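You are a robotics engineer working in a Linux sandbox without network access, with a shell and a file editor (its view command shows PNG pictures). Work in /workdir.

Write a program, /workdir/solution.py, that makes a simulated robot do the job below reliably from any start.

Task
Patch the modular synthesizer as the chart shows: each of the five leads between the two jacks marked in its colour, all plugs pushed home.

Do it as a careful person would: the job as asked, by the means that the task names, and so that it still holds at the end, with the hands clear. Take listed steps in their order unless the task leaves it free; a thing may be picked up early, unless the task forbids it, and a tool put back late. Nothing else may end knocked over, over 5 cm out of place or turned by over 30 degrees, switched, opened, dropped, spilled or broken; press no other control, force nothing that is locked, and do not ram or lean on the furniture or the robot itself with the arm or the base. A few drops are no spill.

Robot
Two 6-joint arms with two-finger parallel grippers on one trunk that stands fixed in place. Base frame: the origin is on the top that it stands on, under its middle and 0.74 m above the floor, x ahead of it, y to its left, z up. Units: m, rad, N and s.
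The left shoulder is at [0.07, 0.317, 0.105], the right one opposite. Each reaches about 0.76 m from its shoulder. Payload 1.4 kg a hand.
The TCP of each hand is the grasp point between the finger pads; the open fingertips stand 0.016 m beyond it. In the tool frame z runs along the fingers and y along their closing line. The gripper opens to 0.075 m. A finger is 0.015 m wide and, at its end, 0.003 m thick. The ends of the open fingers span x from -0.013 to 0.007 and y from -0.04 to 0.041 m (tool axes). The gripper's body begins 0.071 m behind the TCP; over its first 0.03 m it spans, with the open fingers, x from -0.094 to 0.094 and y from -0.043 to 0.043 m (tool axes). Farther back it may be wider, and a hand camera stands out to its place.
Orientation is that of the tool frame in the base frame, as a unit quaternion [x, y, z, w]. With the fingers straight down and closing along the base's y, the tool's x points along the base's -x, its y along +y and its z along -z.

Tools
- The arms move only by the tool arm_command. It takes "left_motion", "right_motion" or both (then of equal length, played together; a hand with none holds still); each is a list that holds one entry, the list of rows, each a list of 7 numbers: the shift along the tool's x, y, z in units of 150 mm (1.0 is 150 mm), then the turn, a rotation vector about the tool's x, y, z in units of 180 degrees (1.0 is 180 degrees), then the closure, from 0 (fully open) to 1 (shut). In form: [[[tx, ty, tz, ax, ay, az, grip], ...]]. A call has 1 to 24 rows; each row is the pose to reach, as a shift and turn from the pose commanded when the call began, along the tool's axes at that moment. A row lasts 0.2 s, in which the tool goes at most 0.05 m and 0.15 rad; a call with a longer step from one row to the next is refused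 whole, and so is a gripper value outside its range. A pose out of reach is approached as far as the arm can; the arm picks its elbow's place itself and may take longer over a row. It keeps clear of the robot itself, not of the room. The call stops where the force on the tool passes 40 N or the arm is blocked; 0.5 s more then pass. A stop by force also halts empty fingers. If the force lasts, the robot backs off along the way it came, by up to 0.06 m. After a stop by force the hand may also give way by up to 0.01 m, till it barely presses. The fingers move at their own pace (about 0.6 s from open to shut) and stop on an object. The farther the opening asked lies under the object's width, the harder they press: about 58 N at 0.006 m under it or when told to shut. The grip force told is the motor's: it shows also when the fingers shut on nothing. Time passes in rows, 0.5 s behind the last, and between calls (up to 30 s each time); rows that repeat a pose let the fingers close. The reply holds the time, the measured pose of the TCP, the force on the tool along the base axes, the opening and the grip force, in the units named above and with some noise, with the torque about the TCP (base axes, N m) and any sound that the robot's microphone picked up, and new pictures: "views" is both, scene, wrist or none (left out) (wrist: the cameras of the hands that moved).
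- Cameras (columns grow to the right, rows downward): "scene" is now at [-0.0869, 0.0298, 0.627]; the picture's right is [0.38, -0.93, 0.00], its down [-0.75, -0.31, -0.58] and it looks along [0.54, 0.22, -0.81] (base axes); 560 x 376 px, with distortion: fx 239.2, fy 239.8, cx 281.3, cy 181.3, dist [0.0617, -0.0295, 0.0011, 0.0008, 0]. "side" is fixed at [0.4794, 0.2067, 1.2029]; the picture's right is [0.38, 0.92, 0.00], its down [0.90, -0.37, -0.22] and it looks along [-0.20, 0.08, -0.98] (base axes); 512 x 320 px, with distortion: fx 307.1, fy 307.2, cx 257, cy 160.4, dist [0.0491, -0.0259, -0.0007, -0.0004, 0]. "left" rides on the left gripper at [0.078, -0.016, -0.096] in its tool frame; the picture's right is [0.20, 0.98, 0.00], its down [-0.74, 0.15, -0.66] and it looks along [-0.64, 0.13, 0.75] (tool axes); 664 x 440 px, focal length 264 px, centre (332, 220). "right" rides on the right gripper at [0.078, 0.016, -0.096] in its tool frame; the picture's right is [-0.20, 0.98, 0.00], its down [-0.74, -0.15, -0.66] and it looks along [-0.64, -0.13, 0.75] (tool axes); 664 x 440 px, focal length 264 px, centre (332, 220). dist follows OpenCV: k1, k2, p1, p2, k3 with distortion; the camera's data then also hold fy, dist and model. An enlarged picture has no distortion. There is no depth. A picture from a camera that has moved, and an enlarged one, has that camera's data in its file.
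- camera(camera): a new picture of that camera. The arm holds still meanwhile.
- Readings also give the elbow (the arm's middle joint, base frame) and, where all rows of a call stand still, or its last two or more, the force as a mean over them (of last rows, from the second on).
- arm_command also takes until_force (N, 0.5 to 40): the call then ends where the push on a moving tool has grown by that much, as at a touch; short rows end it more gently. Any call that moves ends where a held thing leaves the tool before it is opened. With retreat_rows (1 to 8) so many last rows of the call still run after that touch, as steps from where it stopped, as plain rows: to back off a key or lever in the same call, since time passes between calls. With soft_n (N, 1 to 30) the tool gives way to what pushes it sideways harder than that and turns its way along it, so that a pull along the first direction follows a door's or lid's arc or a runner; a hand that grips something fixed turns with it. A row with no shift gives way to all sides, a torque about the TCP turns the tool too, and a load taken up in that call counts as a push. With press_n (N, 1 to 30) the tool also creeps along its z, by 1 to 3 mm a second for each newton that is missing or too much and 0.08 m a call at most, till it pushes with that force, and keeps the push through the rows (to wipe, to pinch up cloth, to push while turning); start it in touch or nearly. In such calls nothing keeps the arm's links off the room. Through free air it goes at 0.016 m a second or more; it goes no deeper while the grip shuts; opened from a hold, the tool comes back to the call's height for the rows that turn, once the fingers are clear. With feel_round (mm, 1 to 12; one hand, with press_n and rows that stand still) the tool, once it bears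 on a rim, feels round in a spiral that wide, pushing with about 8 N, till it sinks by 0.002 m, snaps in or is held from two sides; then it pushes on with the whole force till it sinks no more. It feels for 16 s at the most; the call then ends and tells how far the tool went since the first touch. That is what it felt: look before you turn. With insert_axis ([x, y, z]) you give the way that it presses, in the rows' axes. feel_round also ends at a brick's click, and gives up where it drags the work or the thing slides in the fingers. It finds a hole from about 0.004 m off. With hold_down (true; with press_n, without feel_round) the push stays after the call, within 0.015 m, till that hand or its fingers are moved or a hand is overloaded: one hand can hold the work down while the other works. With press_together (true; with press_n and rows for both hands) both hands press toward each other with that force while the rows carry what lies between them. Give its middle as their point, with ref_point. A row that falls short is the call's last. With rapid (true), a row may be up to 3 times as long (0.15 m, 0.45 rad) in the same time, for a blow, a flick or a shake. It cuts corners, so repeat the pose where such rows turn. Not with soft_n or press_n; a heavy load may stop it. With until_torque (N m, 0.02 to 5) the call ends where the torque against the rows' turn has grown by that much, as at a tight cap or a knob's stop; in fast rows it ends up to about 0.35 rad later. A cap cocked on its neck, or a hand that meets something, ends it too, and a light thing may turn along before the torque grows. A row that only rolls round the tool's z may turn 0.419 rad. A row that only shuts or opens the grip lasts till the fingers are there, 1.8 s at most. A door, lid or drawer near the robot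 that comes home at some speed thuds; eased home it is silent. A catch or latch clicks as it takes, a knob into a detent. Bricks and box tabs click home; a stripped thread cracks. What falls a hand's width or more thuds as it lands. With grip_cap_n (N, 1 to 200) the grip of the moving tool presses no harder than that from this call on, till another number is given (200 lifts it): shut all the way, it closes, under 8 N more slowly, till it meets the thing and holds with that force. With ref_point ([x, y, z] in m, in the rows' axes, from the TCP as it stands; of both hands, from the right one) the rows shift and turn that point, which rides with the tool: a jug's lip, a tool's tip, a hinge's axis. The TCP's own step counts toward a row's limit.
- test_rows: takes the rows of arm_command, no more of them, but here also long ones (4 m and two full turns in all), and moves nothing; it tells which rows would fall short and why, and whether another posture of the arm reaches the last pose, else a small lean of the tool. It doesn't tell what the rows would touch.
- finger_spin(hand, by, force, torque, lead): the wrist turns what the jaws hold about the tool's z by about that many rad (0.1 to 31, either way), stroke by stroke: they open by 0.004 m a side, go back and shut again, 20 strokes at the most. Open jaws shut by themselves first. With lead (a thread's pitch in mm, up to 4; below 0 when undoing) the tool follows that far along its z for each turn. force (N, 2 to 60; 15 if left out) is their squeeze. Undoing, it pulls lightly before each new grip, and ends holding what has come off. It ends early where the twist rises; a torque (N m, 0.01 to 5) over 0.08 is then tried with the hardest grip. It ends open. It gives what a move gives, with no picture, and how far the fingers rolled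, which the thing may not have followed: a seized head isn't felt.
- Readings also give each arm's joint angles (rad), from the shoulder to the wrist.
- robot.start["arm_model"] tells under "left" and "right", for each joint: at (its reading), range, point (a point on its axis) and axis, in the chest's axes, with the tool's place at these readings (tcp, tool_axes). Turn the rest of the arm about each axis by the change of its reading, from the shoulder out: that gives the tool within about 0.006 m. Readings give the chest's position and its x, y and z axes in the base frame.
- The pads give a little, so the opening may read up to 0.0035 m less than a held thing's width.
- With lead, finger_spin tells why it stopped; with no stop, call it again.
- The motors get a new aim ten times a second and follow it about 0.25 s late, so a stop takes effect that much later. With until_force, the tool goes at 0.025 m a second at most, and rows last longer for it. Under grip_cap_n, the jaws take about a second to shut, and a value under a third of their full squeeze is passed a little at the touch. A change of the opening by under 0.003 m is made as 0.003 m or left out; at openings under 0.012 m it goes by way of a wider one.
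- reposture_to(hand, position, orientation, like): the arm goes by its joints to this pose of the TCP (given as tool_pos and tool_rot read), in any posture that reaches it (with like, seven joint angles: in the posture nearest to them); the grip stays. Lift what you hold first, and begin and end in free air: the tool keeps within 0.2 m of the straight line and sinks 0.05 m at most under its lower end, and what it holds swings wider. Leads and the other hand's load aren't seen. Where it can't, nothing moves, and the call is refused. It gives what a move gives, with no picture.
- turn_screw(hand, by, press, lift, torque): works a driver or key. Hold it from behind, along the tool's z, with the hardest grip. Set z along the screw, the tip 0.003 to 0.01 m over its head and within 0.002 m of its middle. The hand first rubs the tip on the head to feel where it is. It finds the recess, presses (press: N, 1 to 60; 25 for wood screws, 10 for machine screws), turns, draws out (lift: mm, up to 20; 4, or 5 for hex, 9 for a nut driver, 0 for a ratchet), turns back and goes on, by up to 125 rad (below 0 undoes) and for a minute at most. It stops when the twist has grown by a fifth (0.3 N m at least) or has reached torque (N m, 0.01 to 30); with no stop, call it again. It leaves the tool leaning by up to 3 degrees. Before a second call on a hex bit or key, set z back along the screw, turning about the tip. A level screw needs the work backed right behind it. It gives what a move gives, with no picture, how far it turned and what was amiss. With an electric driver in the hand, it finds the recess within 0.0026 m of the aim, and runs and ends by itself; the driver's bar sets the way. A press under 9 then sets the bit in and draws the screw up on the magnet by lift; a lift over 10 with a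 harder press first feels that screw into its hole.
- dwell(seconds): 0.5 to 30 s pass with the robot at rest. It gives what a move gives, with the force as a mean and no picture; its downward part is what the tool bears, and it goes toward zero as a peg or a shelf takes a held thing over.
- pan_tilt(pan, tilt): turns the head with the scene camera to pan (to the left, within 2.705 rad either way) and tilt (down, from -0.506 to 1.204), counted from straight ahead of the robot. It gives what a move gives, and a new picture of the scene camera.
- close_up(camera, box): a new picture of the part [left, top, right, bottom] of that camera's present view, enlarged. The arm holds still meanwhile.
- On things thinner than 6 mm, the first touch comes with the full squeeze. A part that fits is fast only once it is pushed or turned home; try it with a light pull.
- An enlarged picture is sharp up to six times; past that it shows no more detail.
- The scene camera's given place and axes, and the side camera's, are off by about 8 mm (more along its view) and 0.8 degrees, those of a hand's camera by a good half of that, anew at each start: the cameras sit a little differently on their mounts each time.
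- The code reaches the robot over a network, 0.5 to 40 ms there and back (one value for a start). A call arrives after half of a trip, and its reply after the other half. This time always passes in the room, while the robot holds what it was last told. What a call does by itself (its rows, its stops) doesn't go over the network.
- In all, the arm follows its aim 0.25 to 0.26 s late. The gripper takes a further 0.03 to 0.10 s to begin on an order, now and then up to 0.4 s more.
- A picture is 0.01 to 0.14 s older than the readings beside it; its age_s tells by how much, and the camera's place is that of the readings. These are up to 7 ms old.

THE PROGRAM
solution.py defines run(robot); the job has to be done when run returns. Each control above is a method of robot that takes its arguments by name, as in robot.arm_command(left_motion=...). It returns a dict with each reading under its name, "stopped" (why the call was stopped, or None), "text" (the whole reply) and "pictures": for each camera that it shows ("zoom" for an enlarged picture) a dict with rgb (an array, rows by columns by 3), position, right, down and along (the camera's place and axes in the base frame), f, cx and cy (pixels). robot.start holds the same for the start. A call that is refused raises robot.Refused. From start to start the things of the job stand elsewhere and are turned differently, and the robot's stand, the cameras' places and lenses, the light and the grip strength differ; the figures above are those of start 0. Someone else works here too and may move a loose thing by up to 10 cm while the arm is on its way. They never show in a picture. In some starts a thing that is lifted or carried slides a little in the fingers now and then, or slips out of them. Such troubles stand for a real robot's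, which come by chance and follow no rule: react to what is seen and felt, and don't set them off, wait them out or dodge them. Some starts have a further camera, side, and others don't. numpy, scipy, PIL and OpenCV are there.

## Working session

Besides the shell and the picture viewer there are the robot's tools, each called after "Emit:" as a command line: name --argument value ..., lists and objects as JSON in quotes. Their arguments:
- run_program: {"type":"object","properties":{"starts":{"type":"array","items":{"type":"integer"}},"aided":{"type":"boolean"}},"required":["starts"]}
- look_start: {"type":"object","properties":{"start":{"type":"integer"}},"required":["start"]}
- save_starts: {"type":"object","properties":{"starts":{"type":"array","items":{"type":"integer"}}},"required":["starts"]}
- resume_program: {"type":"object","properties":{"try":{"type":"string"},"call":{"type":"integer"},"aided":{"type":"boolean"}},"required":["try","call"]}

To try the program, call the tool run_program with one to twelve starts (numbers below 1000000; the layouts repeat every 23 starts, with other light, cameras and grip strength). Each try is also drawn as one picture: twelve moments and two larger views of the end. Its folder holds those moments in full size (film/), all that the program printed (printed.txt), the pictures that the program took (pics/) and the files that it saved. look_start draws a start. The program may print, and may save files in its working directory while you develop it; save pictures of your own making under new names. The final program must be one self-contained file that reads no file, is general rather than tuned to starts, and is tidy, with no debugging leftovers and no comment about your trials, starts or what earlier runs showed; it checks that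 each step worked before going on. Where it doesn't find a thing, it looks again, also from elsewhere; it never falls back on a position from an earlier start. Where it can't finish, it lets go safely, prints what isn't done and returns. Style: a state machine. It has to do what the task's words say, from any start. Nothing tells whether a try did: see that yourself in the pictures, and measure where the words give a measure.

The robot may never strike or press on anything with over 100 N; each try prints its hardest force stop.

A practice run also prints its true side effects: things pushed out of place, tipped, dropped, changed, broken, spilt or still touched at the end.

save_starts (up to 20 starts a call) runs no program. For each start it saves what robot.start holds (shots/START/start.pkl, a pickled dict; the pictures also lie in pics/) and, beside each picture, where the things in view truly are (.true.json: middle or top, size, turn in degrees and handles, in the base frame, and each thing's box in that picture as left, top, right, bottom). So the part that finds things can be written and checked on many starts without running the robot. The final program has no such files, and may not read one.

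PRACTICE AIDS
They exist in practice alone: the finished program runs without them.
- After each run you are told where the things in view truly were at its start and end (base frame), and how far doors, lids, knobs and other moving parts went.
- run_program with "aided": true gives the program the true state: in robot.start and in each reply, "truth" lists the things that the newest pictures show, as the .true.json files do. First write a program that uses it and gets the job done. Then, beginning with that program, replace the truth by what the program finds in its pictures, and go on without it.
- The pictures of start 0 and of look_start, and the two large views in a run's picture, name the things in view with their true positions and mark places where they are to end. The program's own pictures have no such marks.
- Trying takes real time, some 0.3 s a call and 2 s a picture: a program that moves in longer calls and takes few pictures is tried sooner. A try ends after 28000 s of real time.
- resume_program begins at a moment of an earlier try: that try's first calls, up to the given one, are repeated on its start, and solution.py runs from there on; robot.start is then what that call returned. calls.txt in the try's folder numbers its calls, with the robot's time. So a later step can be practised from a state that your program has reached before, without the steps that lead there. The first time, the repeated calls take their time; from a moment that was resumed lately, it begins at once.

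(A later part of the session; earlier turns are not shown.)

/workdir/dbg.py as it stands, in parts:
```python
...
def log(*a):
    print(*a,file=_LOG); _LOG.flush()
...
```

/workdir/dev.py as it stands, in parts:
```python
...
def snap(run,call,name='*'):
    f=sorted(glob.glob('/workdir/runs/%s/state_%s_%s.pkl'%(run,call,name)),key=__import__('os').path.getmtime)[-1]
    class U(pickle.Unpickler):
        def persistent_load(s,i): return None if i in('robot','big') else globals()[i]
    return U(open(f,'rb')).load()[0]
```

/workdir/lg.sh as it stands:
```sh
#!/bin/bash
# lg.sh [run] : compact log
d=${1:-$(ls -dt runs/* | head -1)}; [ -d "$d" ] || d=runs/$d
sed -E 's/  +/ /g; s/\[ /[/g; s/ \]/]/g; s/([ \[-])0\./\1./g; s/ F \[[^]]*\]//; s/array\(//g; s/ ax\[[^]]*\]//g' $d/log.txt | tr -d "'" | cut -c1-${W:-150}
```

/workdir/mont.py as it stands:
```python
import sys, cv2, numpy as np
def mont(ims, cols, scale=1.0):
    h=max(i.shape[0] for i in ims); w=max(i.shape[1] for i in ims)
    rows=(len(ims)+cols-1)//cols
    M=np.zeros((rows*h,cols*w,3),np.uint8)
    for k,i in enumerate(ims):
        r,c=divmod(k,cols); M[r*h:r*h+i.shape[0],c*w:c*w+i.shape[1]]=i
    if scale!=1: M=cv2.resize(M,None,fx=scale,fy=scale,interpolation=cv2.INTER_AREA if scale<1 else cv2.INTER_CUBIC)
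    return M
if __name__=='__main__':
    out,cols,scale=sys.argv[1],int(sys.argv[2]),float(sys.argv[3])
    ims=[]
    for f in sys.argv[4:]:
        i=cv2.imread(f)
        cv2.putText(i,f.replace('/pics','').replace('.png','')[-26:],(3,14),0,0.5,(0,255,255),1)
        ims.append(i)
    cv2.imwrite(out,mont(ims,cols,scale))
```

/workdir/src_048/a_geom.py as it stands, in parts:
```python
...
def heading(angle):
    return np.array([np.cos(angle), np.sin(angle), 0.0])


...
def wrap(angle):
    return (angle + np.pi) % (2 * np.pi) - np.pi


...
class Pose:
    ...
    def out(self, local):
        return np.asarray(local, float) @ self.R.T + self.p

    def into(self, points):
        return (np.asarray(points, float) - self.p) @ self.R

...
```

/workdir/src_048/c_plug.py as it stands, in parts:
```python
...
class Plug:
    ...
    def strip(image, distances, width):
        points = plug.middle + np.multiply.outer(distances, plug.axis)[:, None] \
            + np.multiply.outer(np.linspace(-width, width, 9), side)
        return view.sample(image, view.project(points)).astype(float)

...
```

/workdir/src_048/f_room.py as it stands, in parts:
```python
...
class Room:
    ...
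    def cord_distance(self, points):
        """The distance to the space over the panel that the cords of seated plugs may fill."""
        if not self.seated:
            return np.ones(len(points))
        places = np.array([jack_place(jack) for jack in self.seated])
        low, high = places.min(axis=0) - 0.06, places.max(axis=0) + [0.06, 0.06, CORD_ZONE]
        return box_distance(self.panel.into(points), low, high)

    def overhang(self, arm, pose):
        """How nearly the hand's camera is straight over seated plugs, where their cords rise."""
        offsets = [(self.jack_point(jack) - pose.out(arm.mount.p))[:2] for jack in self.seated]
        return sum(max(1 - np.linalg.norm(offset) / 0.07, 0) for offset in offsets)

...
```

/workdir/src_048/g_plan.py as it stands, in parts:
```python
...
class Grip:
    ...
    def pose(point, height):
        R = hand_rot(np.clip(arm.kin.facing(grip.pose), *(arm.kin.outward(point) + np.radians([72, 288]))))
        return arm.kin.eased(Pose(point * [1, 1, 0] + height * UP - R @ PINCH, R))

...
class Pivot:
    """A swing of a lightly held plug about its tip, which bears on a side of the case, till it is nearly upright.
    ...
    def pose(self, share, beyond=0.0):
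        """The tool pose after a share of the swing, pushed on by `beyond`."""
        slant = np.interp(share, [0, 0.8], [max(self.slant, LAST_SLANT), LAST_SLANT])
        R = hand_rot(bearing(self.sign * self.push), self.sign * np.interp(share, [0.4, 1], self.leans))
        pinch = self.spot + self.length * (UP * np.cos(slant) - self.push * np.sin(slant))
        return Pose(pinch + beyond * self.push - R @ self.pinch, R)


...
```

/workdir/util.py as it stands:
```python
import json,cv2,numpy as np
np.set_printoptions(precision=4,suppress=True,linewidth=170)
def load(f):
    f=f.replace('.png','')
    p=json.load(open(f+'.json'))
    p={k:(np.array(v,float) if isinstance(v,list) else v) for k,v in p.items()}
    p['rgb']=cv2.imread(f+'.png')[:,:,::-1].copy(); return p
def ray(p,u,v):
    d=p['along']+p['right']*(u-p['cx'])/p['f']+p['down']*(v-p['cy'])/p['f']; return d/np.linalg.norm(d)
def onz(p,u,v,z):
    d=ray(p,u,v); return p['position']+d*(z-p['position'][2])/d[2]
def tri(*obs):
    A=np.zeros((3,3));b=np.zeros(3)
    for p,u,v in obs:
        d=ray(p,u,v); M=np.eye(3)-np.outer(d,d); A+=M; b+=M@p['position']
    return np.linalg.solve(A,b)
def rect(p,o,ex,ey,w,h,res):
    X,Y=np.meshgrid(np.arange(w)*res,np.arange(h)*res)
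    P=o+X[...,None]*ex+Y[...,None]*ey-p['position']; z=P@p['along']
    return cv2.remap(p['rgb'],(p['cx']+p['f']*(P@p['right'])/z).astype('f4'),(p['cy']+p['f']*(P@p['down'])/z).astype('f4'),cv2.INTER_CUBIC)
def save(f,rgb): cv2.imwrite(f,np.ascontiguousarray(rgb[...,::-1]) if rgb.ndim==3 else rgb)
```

View /workdir/v/a.png

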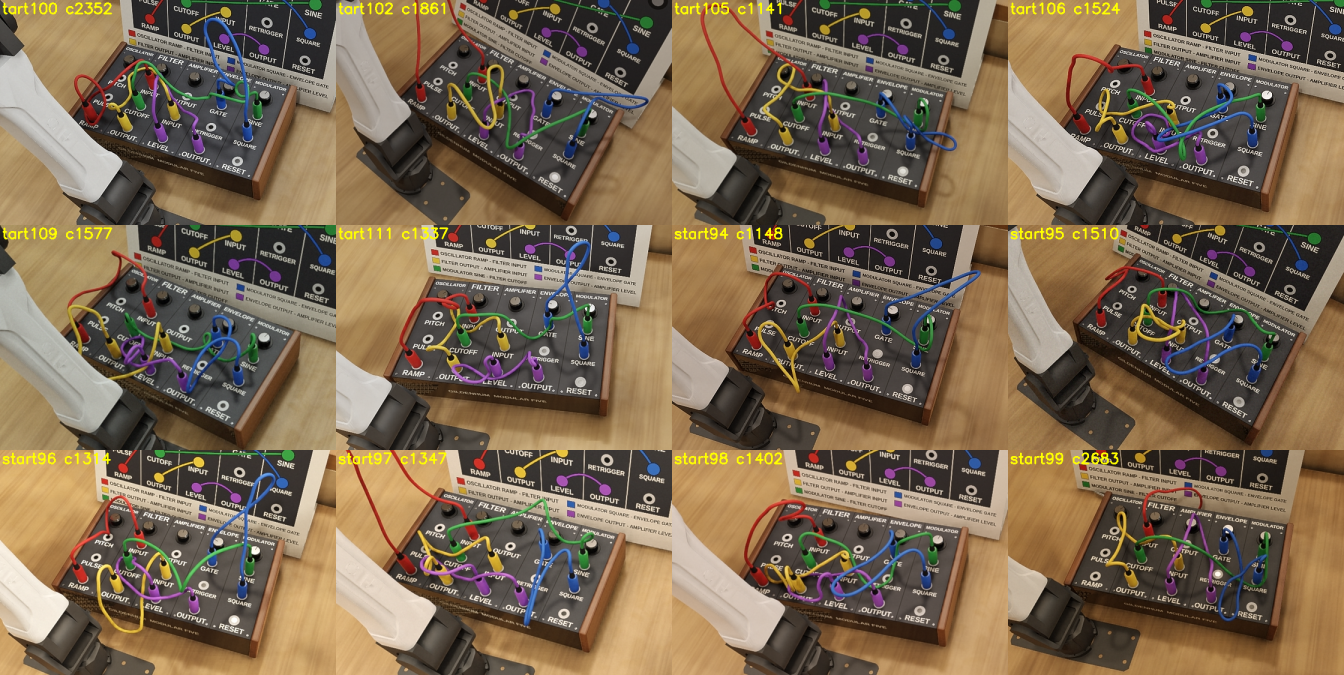

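```bash
cd /workdir && cat pic.py seg.sh; ./seg.sh 048_start105 640 700 | cut -c1-170 | head -70
```

```text
# pic.py cols scale RUN:call[,call..] ...  -> v/a.png with the first picture at or after each call
import sys,glob,re,cv2,os
from mont import mont
def table(run):
    calls=[int(m.group(1)) for m in re.finditer(r'pic call (\d+)',open('runs/%s/log.txt'%run).read())]
    files=sorted((f for f in glob.glob('runs/%s/pics/*.png'%run) if not os.path.basename(f).startswith('000')),key=lambda f:int(os.path.basename(f).split('_')[0]))
    if len(calls)!=len(files): print('mismatch',len(calls),len(files)); files=files[-len(calls):]
    return list(zip(calls,files))
if __name__=='__main__':
    ims=[]
    for a in sys.argv[3:]:
        run,cs=a.split(':'); T=table(run)
        for c in cs.split(','):
            k,f=next((k,f) for k,f in T if k>=int(c)); i=cv2.imread(f); print(k,f)
            cv2.putText(i,'%s c%d'%(run[-7:],k),(3,22),0,0.8,(0,255,255),2); ims.append(i)
    cv2.imwrite('v/a.png',mont(ims,int(sys.argv[1]),float(sys.argv[2])))
#!/bin/bash
# seg.sh RUN FROM TO : log between state headers with these call numbers
./lg.sh $1 | awk -v a=$2 -v b=$3 '/^==/{f=($5>=a&&$5<b)} f' | grep -v "${X:-route\|pic call}"
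== choose_jack blue call 643 t628
 held blue [.0035 .0004 .0116] dir0 pitch92 s0.83 tip [.051 . .0097]
== turn_plug blue call 644 t628
 pivot ([.228, .102, .031]), push, 90, slant, 62, [-30., 7.]), L0.053, strain .000 w7)
 l T t630.4 p [.25 -.07 .082] z [-.02 -.07 -1.] f68 err [-.4 .5 -3.4] o .0124 57.4
 l T t631.3 p [.252 -.058 .085] z [-.03 -.13 -.99] f71 err [. 1.7 -2.9] o .0124 56.9
 l T t632.0 p [.251 -.052 .085] z [-.03 -.15 -.99] f72 err [-.4 1. -3.3] o .0124 56.8
 l T t632.7 p [.251 -.046 .085] z [-.03 -.18 -.98] f74 err [-.5 .4 -3.] o .0124 57.2
 l T t633.5 p [.25 -.04 .085] z [-.03 -.21 -.98] f75 err [-2. .5 -3.1] o .0124 56.7
 l T t634.2 p [.25 -.032 .085] z [-.03 -.24 -.97] f77 err [-1. .8 -2.4] o .0124 57.7
 l T t634.9 p [.249 -.026 .084] z [-.03 -.26 -.96] f78 err [-1. .8 -2.7] o .0124 56.9
 l T t635.6 p [.248 -.018 .084] z [-.03 -.29 -.96] f79 err [-1. .9 -1.9] o .0124 57.1
 l T t636.3 p [.246 -.011 .082] z [-.03 -.32 -.95] f81 err [-.7 .8 -2.5] o .0124 56.9
 l T t637.0 p [.245 -.004 .081] z [-.03 -.34 -.94] f82 err [-.5 .3 -2.1] o .0124 57.0
 l T t637.7 p [.243 .004 .078] z [-.02 -.37 -.93] f83 err [-.2 1. -2.4] o .0124 57.0
 l T t638.4 p [.24 .013 .075] z [-.02 -.39 -.92] f84 err [-.7 2.1 -2.9] o .0124 57.2
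 l T t639.1 p [.237 .019 .074] z [-.02 -.42 -.91] f86 err [-.6 1.1 -1.7] o .0124 56.8
 l T t639.8 p [.234 .026 .071] z [-.01 -.45 -.89] f87 err [-.2 .4 -1.6] o .0124 57.0
 l T t640.5 p [.23 .033 .067] z [-. -.47 -.88] f88 err [-.7 .2 -2.2] o .0124 57.1
 l T t641.2 p [.226 .042 .063] z [. -.49 -.87] f90 err [-1.6 .9 -1.5] o .0124 56.4
 l t642.5 p [.226 .042 .063] z [. -.49 -.87] f89 err [-1.5 .8 -1.6] o .0132 6.0
 l t644.3 p [.226 .062 .066] z [-. -.52 -.86] f89 err [-.7 -4.2 .6] o .0132 5.4
 held blue [.0033 -.0003 .0053] dir-1 pitch110 s0.36 tip [.0479 -.0017 -.0111]
 l t646.5 p [.227 .065 .069] z [-. -.54 -.84] f89 err [.1 -9.8 4.5] o .0132 5.2
 wall .7 slant 62
 l t647.7 p [.228 .069 .078] z [-. -.53 -.85] f89 err [1.1 -8.4 .] o .0132 5.9
 l t649.3 p [.229 .078 .088] z [. -.44 -.9] f89 err [2. -7. 2.] o .0132 4.8
 l t650.6 p [.229 .084 .092] z [.01 -.23 -.97] f89 err [1.8 -8.3 .4] o .0134 5.1
 l t651.9 p [.229 .088 .092] z [. -.03 -1.] f89 err [1.7 -7.2 -2.1] o .0134 5.0
 l t652.8 p [.23 .088 .09] z [-. .09 -1.] f89 err [2.5 -6. -4.2] o .0134 5.6
 held blue [-.0018 -.0006 .0141] dir0 pitch8 s0.88 tip [.0049 -.0005 .0611]
 l t653.9 p [.23 .088 .09] z [. .09 -1.] f89 err [2.5 -6. -4.1] o .0124 57.3
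 l t655.7 p [.238 .027 .084] z [-.02 .14 -.99] f87 err [10.4 9.1 -11.] o .0124 56.5
 held blue [-.0033 . .0184] dir0 pitch10 s0.83 tip [.0051 . .0651]
== turn_plug blue call 673 t656
 stance (3, 0) r0.222 pitch10 .21 87
 stance (3, 0) r0.222 pitch7 .21 87
== carry blue call 673 t656
 l T t657.5 p [.247 .013 .098] z [.02 .05 -1.] f87 err [16.5 .9 -24.6] o .0124 57.2
 l T t658.4 p [.237 .019 .087] z [. .11 -.99] f88 err [10.1 .8 -7.2] o .0124 57.5
 settle
HITCH SNAG
== recover blue call 676 t659
 l t659.9 p [.239 .021 .085] z [-. .11 -.99] f87 err [2. 1.9 -2.2] o .0124 56.6
 l T t660.6 p [.242 .02 .09] z [-. .11 -.99] f87 err [4.8 .5 -12.5] o .0124 57.3
 l T t661.5 p [.241 .021 .085] z [-. .11 -.99] f87 err [3.8 2.3 -2.4] o .0124 56.7
 settle
HITCH SNAG
== recover blue call 680 t662
 l T t662.9 p [.24 .022 .075] z [-.01 .11 -.99] f87 err [-.7 .8 .2] o .0124 57.4
 l t663.8 p [.241 .023 .075] z [-.01 .12 -.99] f87 err [-.2 1.2 .3] o .0334 .0
== lift_clear blue call 682 t664
 l T t664.6 p [.242 .023 .088] z [-.01 .12 -.99] f86 err [1.3 2. -6.6] o .0334 .0
 l T t665.3 p [.25 .02 .094] z [-.02 .11 -.99] f86 err [9.2 -1.4 -20.5] o .0334 .0
 l T t666.4 p [.24 .022 .073] z [-.02 .11 -.99] f87 err [-.7 .5 -1.9] o .0334 .0
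 settle
HITCH SNAG
== shed blue call 687 t667
 l T t668.0 p [.24 .003 .078] z [-.02 -.01 -1.] f88 err [.2 2.3 -1.5] o .0334 .1
 l T t668.9 p [.24 -.018 .088] z [-.02 -.16 -.99] f88 err [.2 1.9 -1.6] o .0334 .0
 l T t670.0 p [.24 -.036 .102] z [-.02 -.3 -.95] f89 err [1. 4.7 -2.2] o .0334 .0
 l T t670.7 p [.239 -.058 .12] z [-.02 -.44 -.9] f88 err [.9 2.7 -2.5] o .0334 .1
 l T t671.4 p [.237 -.079 .144] z [-.02 -.57 -.82] f86 err [.7 -.9 -.7] o .0334 .1
== lift_clear blue call 692 t671
 l T t672.1 p [.237 -.076 .163] z [-.02 -.57 -.82] f87 err [1.2 1.6 -1.6] o .0334 .1
 l T t673.0 p [.237 -.076 .206] z [-.02 -.57 -.82] f87 err [.8 2.1 .6] o .0334 .0
== choose_lead blue call 695 t673
== inspect blue call 695 t673
 r T t673.8 p [.272 -.358 .22] z [.33 -.08 -.94] f164 err [-.8 -1.4 .3] o .0336 .1
 l T t676.2 p [.236 -.078 .27] z [-.03 -.58 -.82] f87 err [-.2 .4 .4] o .0334 .1
```

```bash
cd /workdir && grep -E "t655.7|t657.5|t658.4|t660.6|t665.3" runs/048_start105/log.txt | cut -c1-170; grep -E "^==|panel" runs/048_start105/log.txt | awk '/^==/{s=$2" "$3" "$5} /panel/{print s,$0}' | awk '$3>560 && $3<760' | cut -c1-110 | tail -12; echo; ./seg.sh 048_start99 1227 1600 | grep -v " l T\| r T\|panel\|lookout\|grip False\|loose \[\]" | cut -c1-220 | head -90
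```

```text
    l  t655.7 p [0.238 0.027 0.084] z [-0.02  0.14 -0.99] f87 err [ 10.4   9.1 -11. ] F [ -0.1  16.7 -10.5] o 0.0124 56.5
    l T t657.5 p [0.247 0.013 0.098] z [ 0.02  0.05 -1.  ] f87 err [ 16.5   0.9 -24.6] F [  1.8  14.2 -15.1] o 0.0124 57.2
    l T t658.4 p [0.237 0.019 0.087] z [ 0.    0.11 -0.99] f88 err [10.1  0.8 -7.2] F [-0.6 11.4 -7.6] o 0.0124 57.5
    l T t660.6 p [0.242 0.02  0.09 ] z [-0.    0.11 -0.99] f87 err [  4.8   0.5 -12.5] F [-0.7 11.6 -9.7] o 0.0124 57.3
    l T t665.3 p [0.25  0.02  0.094] z [-0.02  0.11 -0.99] f86 err [  9.2  -1.4 -20.5] F [ -2.9  17.2 -16.3] o 0.0334 0.0
take_aim green 596       panel [0.2452 0.2718 0.0659] [-0.2 -1.2 -4.7] 4
align green 598       panel [0.2453 0.2729 0.0662] [-0.2 -1.1 -4.5] 4
align green 598       panel [0.2452 0.273  0.0664] [-0.2 -1.1 -4.6] 4
align green 598       panel [0.2456 0.2731 0.0663] [-0.2 -1.1 -4.6] 4
enter green 606       panel [0.2445 0.2728 0.066 ] [-0.1 -1.1 -4.7] 4
check green 610       panel [0.2444 0.2726 0.0661] [-0.1 -1.1 -4.6] 3
check green 620       panel [0.2429 0.2727 0.0669] [-0.1 -0.9 -4.6] 4
inspect blue 695       panel [0.2003 0.2304 0.0628] [0.5 0.7 2.1] 9 {(0, 0): 0.79, (0, 1): 0.79, (0, 2): 0.98,

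== take_aim red call 1227 t1251
 held red [-.0027 -.0003 .0164] dir2 pitch9 s0.76 tip [.0051 .0001 .0633]
== align red call 1229 t1251
 l t1253.1 p [.23 .216 .141] z [.17 .04 -.98] f-161 err [-.7 .5 .7] o .0126 53.6
 l t1253.8 p [.23 .216 .137] z [.17 .04 -.98] f-161 err [-.8 .1 .5] o .0126 54.0
 l t1254.6 p [.23 .217 .135] z [.17 .04 -.98] f-161 err [. .1 .8] o .0126 54.3
 tip [1.3 -. 6.] tilt [. .] k0.0
 l t1255.4 p [.23 .216 .134] z [.17 .04 -.98] f-162 err [.7 -.4 .5] o .0126 54.1
 tip [1. .5 5.1] tilt [-.1 .2] k0.0
 l t1256.3 p [.228 .216 .134] z [.18 .04 -.98] f-161 err [. .2 -.2] o .0126 54.1
 tip [-.4 .6 4.6] tilt [.4 .] k0.0
== enter red call 1237 t1256
 l t1258.3 p [.229 .216 .121] z [.17 .04 -.99] f-161 err [-.1 .7 3.1] o .0126 54.3
 tip [-.2 .4 -8.7] tilt [-.2 -.1] k0.0
 l t1259.6 p [.228 .216 .118] z [.16 .04 -.99] f-161 err [7.2 -4.4 12.2] o .0126 54.1
 l t1261.1 p [.228 .216 .118] z [.16 .04 -.99] f-161 err [.1 -.3 -1.5] o .0126 53.9
 tip [-1.1 -.4 -10.9] tilt [-.3 .2] k0.0
== check red call 1241 t1261
 l t1262.3 p [.228 .216 .119] z [.16 .04 -.99] f-161 err [-. -.3 -1.1] o .0266 .1
 standing (1, 0) rise .0188 s0.78
== regrip red call 1243 t1262
 l t1263.3 p [.232 .216 .119] z [.15 .04 -.99] f-161 err [.1 -.7 -.2] o .0266 .0
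 l t1264.0 p [.232 .217 .119] z [.14 .04 -.99] f-161 err [-.1 -.5 .2] o .0266 .1
 l t1265.4 p [.232 .217 .119] z [.14 .04 -.99] f-161 err [.2 -.6 .5] o .0126 54.2
== press red call 1247 t1265
 l t1266.9 p [.232 .217 .113] z [.13 .05 -.99] f-161 err [5.5 -4.8 9.5] o .0126 54.0
 l t1268.0 p [.232 .218 .11] z [.13 .05 -.99] f-161 err [8.8 -7.4 16.6] o .0126 54.0
 l t1269.1 p [.231 .217 .105] z [.12 .05 -.99] f-161 err [12.2 -10.4 19.] o .0126 54.3
 l t1270.0 p [.231 .217 .101] z [.12 .05 -.99] f-161 err [12.4 -10.5 19.1] o .0126 54.1 heard: snap
 l t1270.9 p [.231 .217 .099] z [.12 .05 -.99] f-161 err [13.1 -10.7 21.2] o .0126 53.8
 l t1273.0 p [.232 .217 .101] z [.12 .04 -.99] f-161 err [1.1 -1.9 -2.] o .0126 54.0
== check red call 1253 t1273
 l t1274.0 p [.232 .218 .101] z [.13 .05 -.99] f-161 err [1.1 -1.1 -2.] o .0263 .0
 standing (1, 0) rise .0012 s0.29
== withdraw red call 1255 t1274
== lift_clear red call 1255 t1274
== choose_lead red call 1261 t1278
== search red call 1261 t1278
 loose [red [.3368 .3462 .006] dir86 pitch89 s0.99]
 loose [red [.3405 .3465 .0078] dir85 pitch145 s1.00]
 loose [red [.3411 .3442 .0079] dir92 pitch-23 s0.89]
 loose [red [.3441 .3459 .0059] dir86 pitch124 s0.97]
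 cpu 6
== fetch red call 1293 t1314
 cords y(1, 2) n33 r0.094 g(4, 0) n34 r0.238 y(2, 1) n34 r0.156 g(1, 1) n33 r0.151 b(3, 0) n53 r0.230 p(2, 2) n34 r0.167 r(1, 0) n57 r0.189 p(3, 2) n3
 haul ([.303, .226, .13]), [.99, -.1 , -.13]), [14., 14.]), [.14, -. , -.99]), 178, 7, [.275, .221, .16]), 178)
 cpu 22
== haul red call 1331 t1351
 l t1373.4 p [.298 .225 .159] z [.14 -. -.99] f178 err [1.1 -.9 .7] o .0333 .1
 l t1374.1 p [.298 .225 .159] z [.14 -. -.99] f178 err [1.2 -1.5 .9] o .0333 .1
 l t1375.2 p [.299 .226 .137] z [.14 -. -.99] f178 err [-.3 -.8 .6] o .0333 .1
 l t1376.5 p [.299 .226 .137] z [.14 -. -.99] f178 err [-.3 -.9 .6] o .0026 54.0
 l t1377.7 p [.299 .226 .137] z [.14 . -.99] f178 err [-.2 -.6 .6] o .0041 6.2
 l t1383.6 p [.278 .22 .158] z [.01 -. -1.] f178 err [3.7 -.8 -1.2] o .0241 .1
== lift_clear red call 1350 t1384
== choose_lead red call 1354 t1386
== search red call 1354 t1386
 loose [red [.3411 .3455 .0081] dir79 pitch118 s1.00]
 loose [red [.3368 .3457 .0075] dir80 pitch105 s0.98]
== fetch red call 1402 t1433
 cords y(1, 2) n32 r0.094 g(4, 0) n34 r0.236 y(2, 1) n34 r0.156 g(1, 1) n33 r0.151 b(3, 0) n52 r0.230 p(2, 2) n34 r0.168 r(1, 0) n48 r0.187 p(3, 2) n3
 haul ([.301, .221, .129]), [.93, -.2 , -.31]), [14., 14.]), [.14, -.02, -.99]), 171, 7, [.273, .223, .16]), 171)
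 cpu 22
== haul red call 1447 t1478
 l t1500.4 p [.295 .221 .158] z [.14 -.02 -.99] f171 err [.2 -.2 1.2] o .0329 .1
 l t1501.1 p [.295 .222 .158] z [.14 -.02 -.99] f171 err [-.1 .4 1.3] o .0329 .1
 l t1502.2 p [.298 .221 .136] z [.14 -.02 -.99] f171 err [.7 -.3 1.6] o .0329 .0
 l t1503.5 p [.298 .221 .135] z [.13 -.02 -.99] f171 err [.2 -.2 .5] o .003 53.8
 l t1504.7 p [.298 .221 .135] z [.13 -.02 -.99] f171 err [.2 -.1 .5] o .0041 6.4
 l t1510.8 p [.277 .223 .158] z [.01 . -1.] f171 err [4.3 -.3 -1.2] o .0241 .1
== lift_clear red call 1466 t1511
== choose_lead red call 1470 t1513
== search red call 1470 t1513
 loose [red [.3382 .3452 .0072] dir76 pitch103 s0.99]
 loose [red [.3339 .3456 .0068] dir77 pitch95 s0.98]
 cpu 4
== fetch red call 1517 t1559
 cords y(1, 2) n32 r0.095 g(4, 0) n34 r0.235 y(2, 1) n33 r0.156 g(1, 1) n33 r0.151 b(3, 0) n52 r0.230 p(2, 2) n34 r0.168 r(1, 0) n43 r0.187 p(3, 2) n3
 haul ([.299, .219, .128]), [.85, -.27, -.45]), [14., 14.]), [.14, -.03, -.99]), 166, 7, [.273, .223, .16]), 166)
 cpu 23
== haul red call 1562 t1604
 l t1627.8 p [.295 .216 .157] z [.14 -.03 -.99] f168 err [.9 .6 .2] o .0329 .1
 l t1628.5 p [.296 .215 .156] z [.14 -.03 -.99] f168 err [.9 .9 -.7] o .0329 .1
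 l t1629.6 p [.3 .213 .135] z [.15 -.03 -.99] f168 err [1.9 -.4 -.6] o .0329 .2
 l t1630.9 p [.3 .213 .134] z [.15 -.03 -.99] f168 err [2. -.3 -1.] o .0026 54.1
 l t1631.6 p [.3 .214 .134] z [.15 -.03 -.99] f168 err [1.9 -.1 -1.7] o .0041 6.5
 l t1637.5 p [.277 .221 .158] z [. . -1.] f166 err [3.2 -.2 -2.1] o .0241 .0
== lift_clear red call 1582 t1638
== choose_lead red call 1586 t1640
== search red call 1586 t1640
```

```bash
cd /workdir && python3 pic.py 4 0.65 048_start99:1184,1210,1226,1232,1255,1261,1270,1300,1310,1330,1354,1470 | tail -3
```

```text
1331 runs/048_start99/pics/1396_left.png
1354 runs/048_start99/pics/1420_zoom.png
1470 runs/048_start99/pics/1537_zoom.png
```

View /workdir/v/a.png

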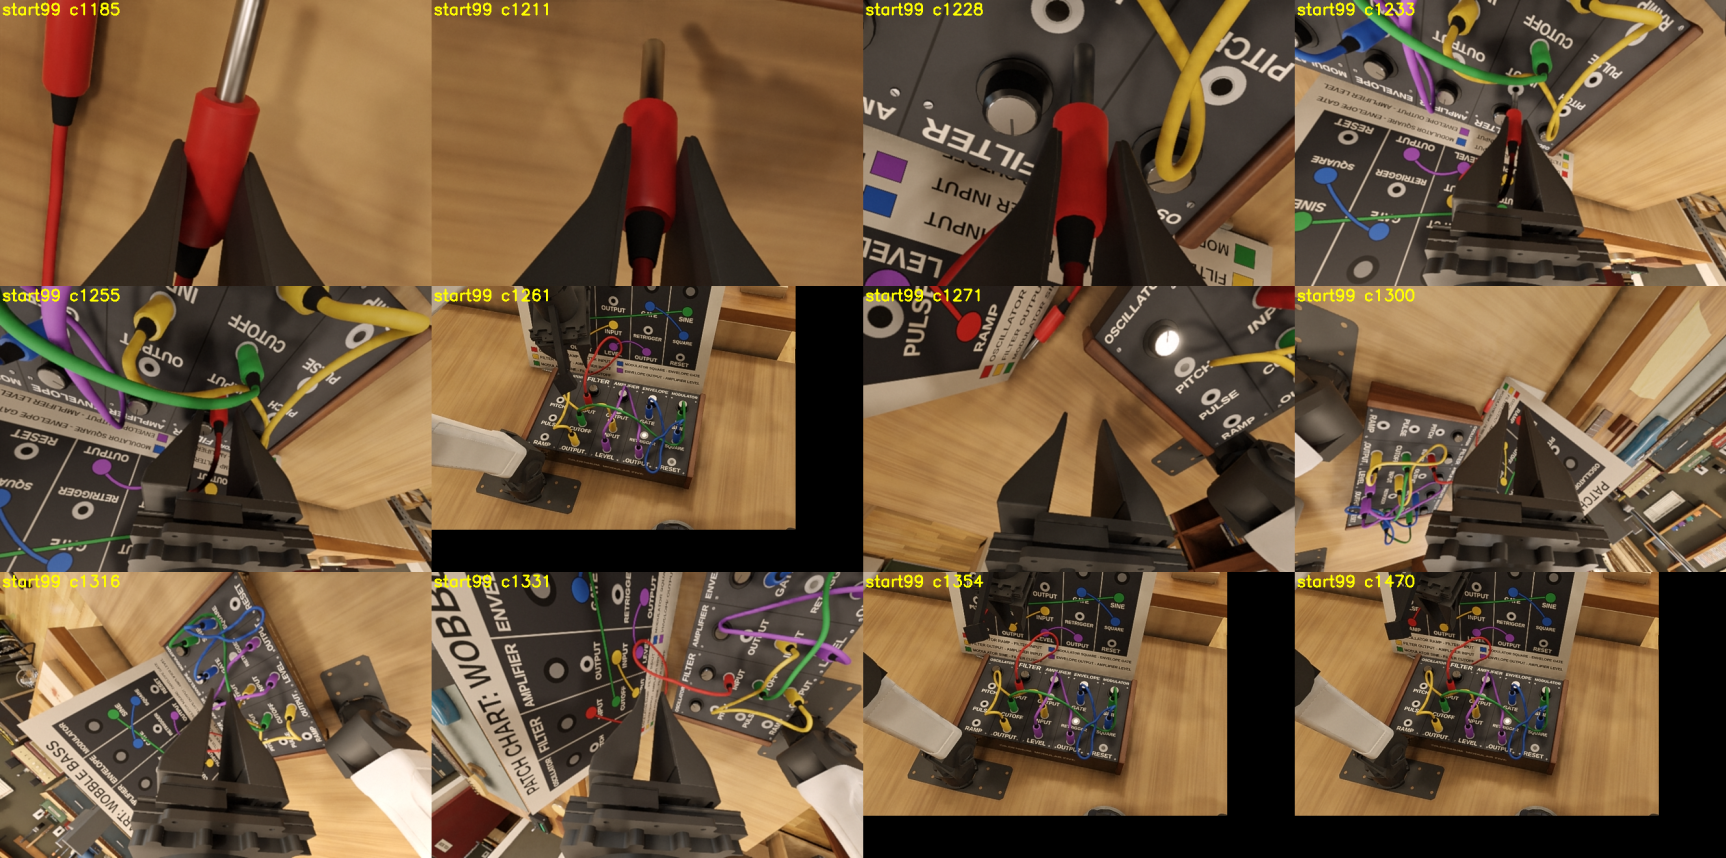

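```bash
cd /workdir && cat > t62.py <<'E'
import re,glob,sys,numpy as np
num=lambda s:[float(v) for v in re.findall(r'-?\d+\.?\d*(?:e-?\d+)?',s)]
for f in sorted(sum((glob.glob('runs/%s_*/log.txt'%r) for r in sys.argv[1:]),[])):
    L=open(f).read().split('\n'); st=None; piv=None
    for i,l in enumerate(L):
        if l.startswith('=='): st=l.split(); 
        if l.strip().startswith('pivot ('): piv=l.strip(); pi=i; pst=st
        m=re.match(r'    l (T)? t([\d.]+) p \[(.*?)\] z \[(.*?)\] f(-?\d+) err \[(.*?)\] F \[(.*?)\] o ([\d.]+)',l)
        if m and st[1] not in('press','enter','feel','take','free_cord','check','regrip','align','back_off'):
            F=np.array(num(m.group(7))); e=np.array(num(m.group(6)))
            if np.hypot(*F[:2])>12.5:
                print(f[5:17],st[1],st[2],st[4],m.group(1) or '-','p',m.group(3),'f',m.group(5),'err',e.round(),'F',F.round(),'o',m.group(8), re.sub(r'array|\s+','',piv)[5:70] if st[1]=='turn_plug' else '')
E
python3 t62.py 038 048 | cut -c1-230
```

```text
038_start35/ turn_plug blue 626 - p  0.224 -0.011  0.085 f 90 err [  1.   7. -12.] F [ -3.  17. -10.] o 0.0125 (([0.226,0.049,0.031]),'push',88,'slant',71,([-30.,7.]),'L0.054',
038_start35/ carry blue 661 T p  0.229 -0.024  0.095 f 90 err [  4.  -0. -26.] F [ -3.  19. -17.] o 0.0125 
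038_start35/ carry blue 661 T p  0.223 -0.019  0.088 f 89 err [ -1.  -1. -10.] F [-2. 14. -9.] o 0.0125 
048_start105 turn_plug blue 644 - p 0.238 0.027 0.084 f 87 err [ 10.   9. -11.] F [ -0.  17. -10.] o 0.0124 (([0.228,0.102,0.031]),'push',90,'slant',62,([-30.,7.]),'L0.053',
048_start105 carry blue 673 T p 0.247 0.013 0.098 f 87 err [ 16.   1. -25.] F [  2.  14. -15.] o 0.0124 
048_start105 lift_clear blue 682 T p 0.25  0.02  0.094 f 86 err [  9.  -1. -20.] F [ -3.  17. -16.] o 0.0334 
048_start99/ carry blue 683 T p  0.204 -0.049  0.094 f 87 err [ 13.   0. -24.] F [  1.  15. -15.] o 0.0126 
048_start99/ carry blue 683 T p  0.201 -0.044  0.089 f 88 err [10.  1. -9.] F [  1.  18. -11.] o 0.0126 
048_start99/ turn_plug blue 766 - p  0.168 -0.034  0.088 f 73 err [  7.  12. -11.] F [  2.  21. -12.] o 0.0126 (([0.173,-0.009,0.031]),'push',73,'slant',49,([-30.,7.]),'L0.055'
```

```bash
cd /workdir && for f in runs/038_*/log.txt runs/048_*/log.txt; do awk '/^==/{last=$2" "$3} /HITCH/{sub(/row [0-9]+ : /,""); print last, substr($0,7,34)}' $f; done | sort | uniq -c | sort -rn | head -50; grep -n "force\b.*stop\|stopped\|passed" runs/048_start1{00,11}/log.txt | cut -c1-260 | head
```

```text
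     10 search red no plug found that can be taken
      5 lift_clear blue SNAG
      4 recover blue SNAG
      4 fetch yellow the cord cannot be taken
      4 carry blue SNAG
      3 turn_plug green the plug has slipped
      3 approach green too many tries to reach the plug
      2 turn_plug red the held thing left the tool; the 
      2 turn_plug purple the plug has slipped
      2 take_aim purple too many tries to meet the jack
      2 search green too many tries to find the plug
      2 carry green SNAG
      1 turn_plug yellow no plug seen in the hand
      1 turn_plug red no room to turn the plug
      1 turn_plug purple SNAG
      1 turn_plug green the held thing left the tool; the 
      1 take_aim green too many tries to meet the jack
      1 take red the held thing left the tool; the 
      1 take purple the held thing left the tool; the 
      1 take green the held thing left the tool; the 
      1 shed blue SNAG
      1 search yellow no plug found that can be taken
      1 search green no plug found that can be taken
      1 regrip purple too many tries to press the plug h
      1 regrip green the force on the tool passed its l
      1 recover red the held thing left the tool; the 
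      1 recover purple the held thing left the tool; the 
      1 finish red SNAG
      1 enter yellow the held thing left the tool; the 
      1 choose_jack green no plug seen in the hand
      1 carry red the plug has slipped
      1 carry purple the plug has slipped
      1 carry purple the held thing left the tool; the 
```

```bash
cd /workdir && cat > t63.py <<'E'
from dev import *
import glob,re
rows=[]
for d in sorted(sum((glob.glob('runs/%s_*'%r) for r in sys.argv[1:]),[])):
    run=d[5:]; L=open(d+'/log.txt').read().split('\n')
    H=[i for i,l in enumerate(L) if l.startswith('==')]
    for a,b in zip(H,H[1:]+[len(L)]):
        st=L[a].split(); piv=[l for l in L[a:b] if l.strip().startswith('pivot (')]
        if st[1]!='turn_plug' or not piv: continue
        try: job=snap(run,int(st[4]),'turn_plug')
        except Exception as e: continue
        v=[float(x) for x in re.findall(r'-?\d+\.?\d*',piv[0])]
        spot=np.array(v[:3]); room=job.room
        rowsm=[re.match(r'    l (T)? t([\d.]+) p \[(.*?)\] z \[(.*?)\] f(-?\d+) err \[(.*?)\] F \[(.*?)\]',l) for l in L[a:b]]
        rowsm=[m for m in rowsm if m]; last=rowsm[-1]
        sign=1 if abs(wrap(np.radians(float(last.group(5))-v[3])))<1.5 else -1
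        p=Pivot(job.held,0.1,spot*[1,1,0],heading(np.radians(v[3])),np.radians(v[5]),sign)
        oh=room.overhang(job.left,p.pose(1))
        c0,c1=(room.panel.into(p.pose(s).out(job.left.mount.p)) for s in (0,1))
        nxt=' '.join(l.split()[1] if l.startswith('==') else 'HITCH' for l in L[b-2:b+12] if l.startswith(('==','HITCH')))
        F=np.array([float(x) for x in last.group(7).split()])
        if oh>0 or np.hypot(*F[:2])>8 or (c0[2]<0.07 and room.cord_distance(room.panel.out(c0)[None])[0]<0):
            print(run[-8:],st[2],st[4],len(room.seated),'fix' if job.cord.fixed else '   ','sign',sign,'spot',room.panel.into(spot)[:2].round(2),'push%d lean%d'%(v[3],v[5]),'oh%.2f'%oh,'cam',c0.round(3),c1.round(3),'F',F.round(),nxt)
E
grep -n "def snap" -A12 dev.py; python3 t63.py 038 048 | cut -c1-220
```

```text
32:def snap(run,call,name='*'):
33-    f=sorted(glob.glob('/workdir/runs/%s/state_%s_%s.pkl'%(run,call,name)),key=__import__('os').path.getmtime)[-1]
34-    class U(pickle.Unpickler):
35-        def persistent_load(s,i): return None if i in('robot','big') else globals()[i]
36-    return U(open(f,'rb')).load()[0]
_start34 blue 652 6     sign 1 spot [-0.   -0.17] push104 lean-20 oh0.04 cam [-0.026 -0.109  0.077] [-0.023 -0.129  0.139] F [-2.  5. -2.] turn_plug carry
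_start34 red 871 8     sign 1 spot [0.04 0.17] push-84 lean-30 oh0.00 cam [0.057 0.101 0.052] [0.056 0.127 0.135] F [-1. -2. -2.] turn_plug carry
_start35 green 428 4     sign 1 spot [0.02 0.17] push-91 lean-30 oh0.00 cam [0.042 0.088 0.035] [0.042 0.112 0.143] F [-2. -2. -2.] turn_plug carry
_start35 blue 626 6     sign 1 spot [ 0.02 -0.17] push88 lean-30 oh0.40 cam [-0.001 -0.087  0.035] [-0.001 -0.11   0.142] F [ -3.  17. -10.] turn_plug carry HITCH recover
_start35 blue 739 6     sign 1 spot [ 0.1  -0.17] push61 lean-20 oh0.04 cam [ 0.118 -0.09   0.075] [ 0.109 -0.107  0.146] F [-2.  5. -1.] turn_plug carry
_start35 red 934 8     sign 1 spot [0.04 0.17] push-91 lean-20 oh0.00 cam [0.062 0.093 0.067] [0.062 0.11  0.14 ] F [-1. -1. -1.] turn_plug carry
_start38 blue 763 6     sign 1 spot [-0.   -0.17] push90 lean-30 oh0.25 cam [-0.017 -0.089  0.048] [-0.017 -0.116  0.132] F [-2.  6. -2.] turn_plug carry
_start38 red 1009 8     sign 1 spot [0.04 0.17] push-89 lean-20 oh0.00 cam [0.058 0.105 0.052] [0.058 0.116 0.128] F [-1. -2. -2.] turn_plug carry
_start39 blue 834 6     sign 1 spot [ 0.   -0.17] push98 lean-20 oh0.11 cam [-0.025 -0.109  0.067] [-0.023 -0.124  0.135] F [-1.  5. -3.] turn_plug carry
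_start39 red 1072 8     sign 1 spot [0.04 0.17] push-90 lean-30 oh0.00 cam [0.057 0.095 0.046] [0.057 0.121 0.133] F [-1. -3. -2.] turn_plug carry
_start40 green 456 4     sign 1 spot [0.02 0.17] push-95 lean-30 oh0.00 cam [0.038 0.101 0.04 ] [0.037 0.125 0.128] F [-2. -3. -2.] turn_plug carry
_start40 blue 767 6     sign 1 spot [-0.   -0.17] push93 lean-30 oh0.04 cam [-0.027 -0.105  0.046] [-0.024 -0.128  0.132] F [-0.  3. -2.] turn_plug carry
_start41 green 473 4     sign 1 spot [0.02 0.17] push-92 lean-30 oh0.00 cam [0.038 0.098 0.034] [0.037 0.12  0.135] F [-2. -3. -1.] turn_plug carry
_start41 blue 678 6     sign 1 spot [-0.   -0.17] push87 lean-30 oh0.23 cam [-0.017 -0.088  0.048] [-0.017 -0.118  0.131] F [-1.  3. -1.] turn_plug carry
_start41 red 922 8     sign 1 spot [0.04 0.17] push-92 lean-20 oh0.00 cam [0.057 0.11  0.05 ] [0.057 0.119 0.133] F [-3. -5. -2.] turn_plug carry
_start43 red 1569 7     sign 1 spot [0.04 0.17] push-85 lean-30 oh0.00 cam [0.06  0.082 0.05 ] [0.059 0.115 0.136] F [-2. -1. -2.] turn_plug carry
_start44 blue 713 6     sign 1 spot [-0.04 -0.17] push100 lean-30 oh0.12 cam [-0.071 -0.088  0.052] [-0.066 -0.119  0.143] F [-1.  4. -2.] turn_plug carryTraceback (most recent call last):
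  File "/workdir/t63.py", line 15, in <module>
    rowsm=[m for m in rowsm if m]; last=rowsm[-1]
                                        ~~~~~^^^^
IndexError: list index out of range
```

```bash
cd /workdir && sed -i 's/rowsm=\[m for m in rowsm if m\]; last=rowsm\[-1\]/rowsm=[m for m in rowsm if m]\n        if not rowsm: continue\n        last=rowsm[-1]/' t63.py && python3 t63.py 038 048 | grep -v " red " | tail -n +11 | cut -c1-200; python3 pic.py 4 0.65 048_start105:622,636,668,672 048_start99:598,678,682,740 038_start35:590,656,660,700 | tail -1
```

```text
_start44 blue 713 6     sign 1 spot [-0.04 -0.17] push100 lean-30 oh0.12 cam [-0.071 -0.088  0.052] [-0.066 -0.119  0.143] F [-1.  4. -2.] turn_plug carry
_start45 green 392 4     sign 1 spot [0.04 0.17] push-91 lean-30 oh0.00 cam [0.054 0.088 0.054] [0.054 0.121 0.137] F [-1. -2. -2.] turn_plug carry
_start45 blue 631 6     sign 1 spot [ 0.   -0.17] push88 lean-30 oh0.24 cam [-0.013 -0.087  0.054] [-0.014 -0.12   0.136] F [-2.  7. -3.] turn_plug carry
_start46 green 549 4     sign 1 spot [0.04 0.17] push-92 lean-30 oh0.00 cam [0.059 0.077 0.057] [0.059 0.114 0.145] F [-1. -3. -3.] turn_plug carry
_start46 blue 766 6     sign 1 spot [ 0.1  -0.17] push78 lean-30 oh0.31 cam [ 0.096 -0.081  0.048] [ 0.091 -0.112  0.141] F [-1.  1. -0.] turn_plug carry
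_start47 blue 698 6     sign 1 spot [ 0.1  -0.17] push75 lean-10 oh0.26 cam [ 0.094 -0.104  0.096] [ 0.093 -0.109  0.146] F [-2.  3. -1.] turn_plug carry
_start55 blue 792 6     sign 1 spot [-0.   -0.17] push93 lean-30 oh0.20 cam [-0.018 -0.088  0.053] [-0.019 -0.12   0.136] F [-2.  5. -2.] turn_plug carry
start100 blue 1296 6     sign 1 spot [ 0.   -0.17] push91 lean-30 oh0.27 cam [-0.014 -0.085  0.051] [-0.014 -0.117  0.141] F [-1.  3. -0.] turn_plug carry
start102 blue 978 6     sign 1 spot [-0.04 -0.17] push104 lean-30 oh0.13 cam [-0.073 -0.089  0.045] [-0.068 -0.118  0.13 ] F [-2.  4. -1.] turn_plug carry
start105 green 452 4     sign 1 spot [0.04 0.17] push-89 lean-30 oh0.00 cam [0.059 0.088 0.049] [0.059 0.118 0.139] F [-0. -2. -2.] turn_plug carry
start105 blue 644 6     sign 1 spot [ 0.   -0.17] push90 lean-30 oh0.23 cam [-0.018 -0.091  0.045] [-0.018 -0.118  0.138] F [ -0.  17. -10.] turn_plug carry HITCH recover
start105 blue 748 6     sign 1 spot [ 0.   -0.17] push101 lean-10 oh0.13 cam [-0.028 -0.114  0.092] [-0.027 -0.121  0.138] F [-2.  4. -1.] turn_plug carry
start106 blue 1108 6     sign 1 spot [-0.   -0.17] push102 lean-20 oh0.10 cam [-0.03  -0.107  0.072] [-0.027 -0.123  0.138] F [-2.  3. -2.] turn_plug carry
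start109 blue 761 6     sign 1 spot [-0.   -0.17] push85 lean-30 oh0.25 cam [-0.014 -0.095  0.042] [-0.014 -0.118  0.132] F [-0.  2. -1.] turn_plug carry
start111 green 611 4     sign 1 spot [0.04 0.17] push-85 lean-30 oh0.00 cam [0.058 0.089 0.047] [0.058 0.117 0.137] F [-1. -2. -1.] turn_plug carry
start111 blue 949 6     sign 1 spot [-0.   -0.17] push94 lean-10 oh0.25 cam [-0.018 -0.113  0.087] [-0.018 -0.116  0.138] F [-3.  7. -2.] turn_plug carry
_start94 green 422 4     sign 1 spot [0.02 0.17] push-90 lean-30 oh0.00 cam [0.038 0.099 0.038] [0.037 0.124 0.137] F [-1. -3. -1.] HITCH recover lift_clear choose_lead inspect
_start94 blue 671 6     sign 1 spot [-0.   -0.17] push89 lean-30 oh0.21 cam [-0.017 -0.097  0.038] [-0.017 -0.12   0.13 ] F [-3.  6. -2.] turn_plug carry
_start95 blue 956 6     sign 1 spot [-0.04 -0.17] push91 lean-20 oh0.15 cam [-0.057 -0.106  0.063] [-0.057 -0.12   0.13 ] F [-2.  3. -2.] turn_plug carry
_start97 blue 880 6     sign 1 spot [-0.04 -0.17] push97 lean-30 oh0.12 cam [-0.072 -0.094  0.042] [-0.068 -0.118  0.138] F [ 0.  3. -1.] turn_plug carry
_start98 blue 874 6     sign 1 spot [-0.02 -0.17] push93 lean-20 oh0.16 cam [-0.033 -0.096  0.076] [-0.034 -0.12   0.137] F [-1.  4. -2.] turn_plug carry
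_start99 blue 660 6     sign 1 spot [ 0.   -0.17] push88 lean-30 oh0.21 cam [-0.019 -0.089  0.054] [-0.019 -0.119  0.145] F [ 3.  5. -7.] turn_plug carry HITCH recover
_start99 blue 766 6     sign 1 spot [-0.02 -0.17] push73 lean-30 oh0.21 cam [-0.013 -0.081  0.06 ] [-0.024 -0.115  0.145] F [  2.  21. -12.] turn_plug carry HITCH recover
_start99 blue 871 6     sign 1 spot [0.04 0.17] push-88 lean-30 oh0.00 cam [0.061 0.093 0.047] [0.06  0.122 0.149] F [-1. -2. -2.] turn_plug carry
719 runs/038_start35/pics/772_zoom.png
```

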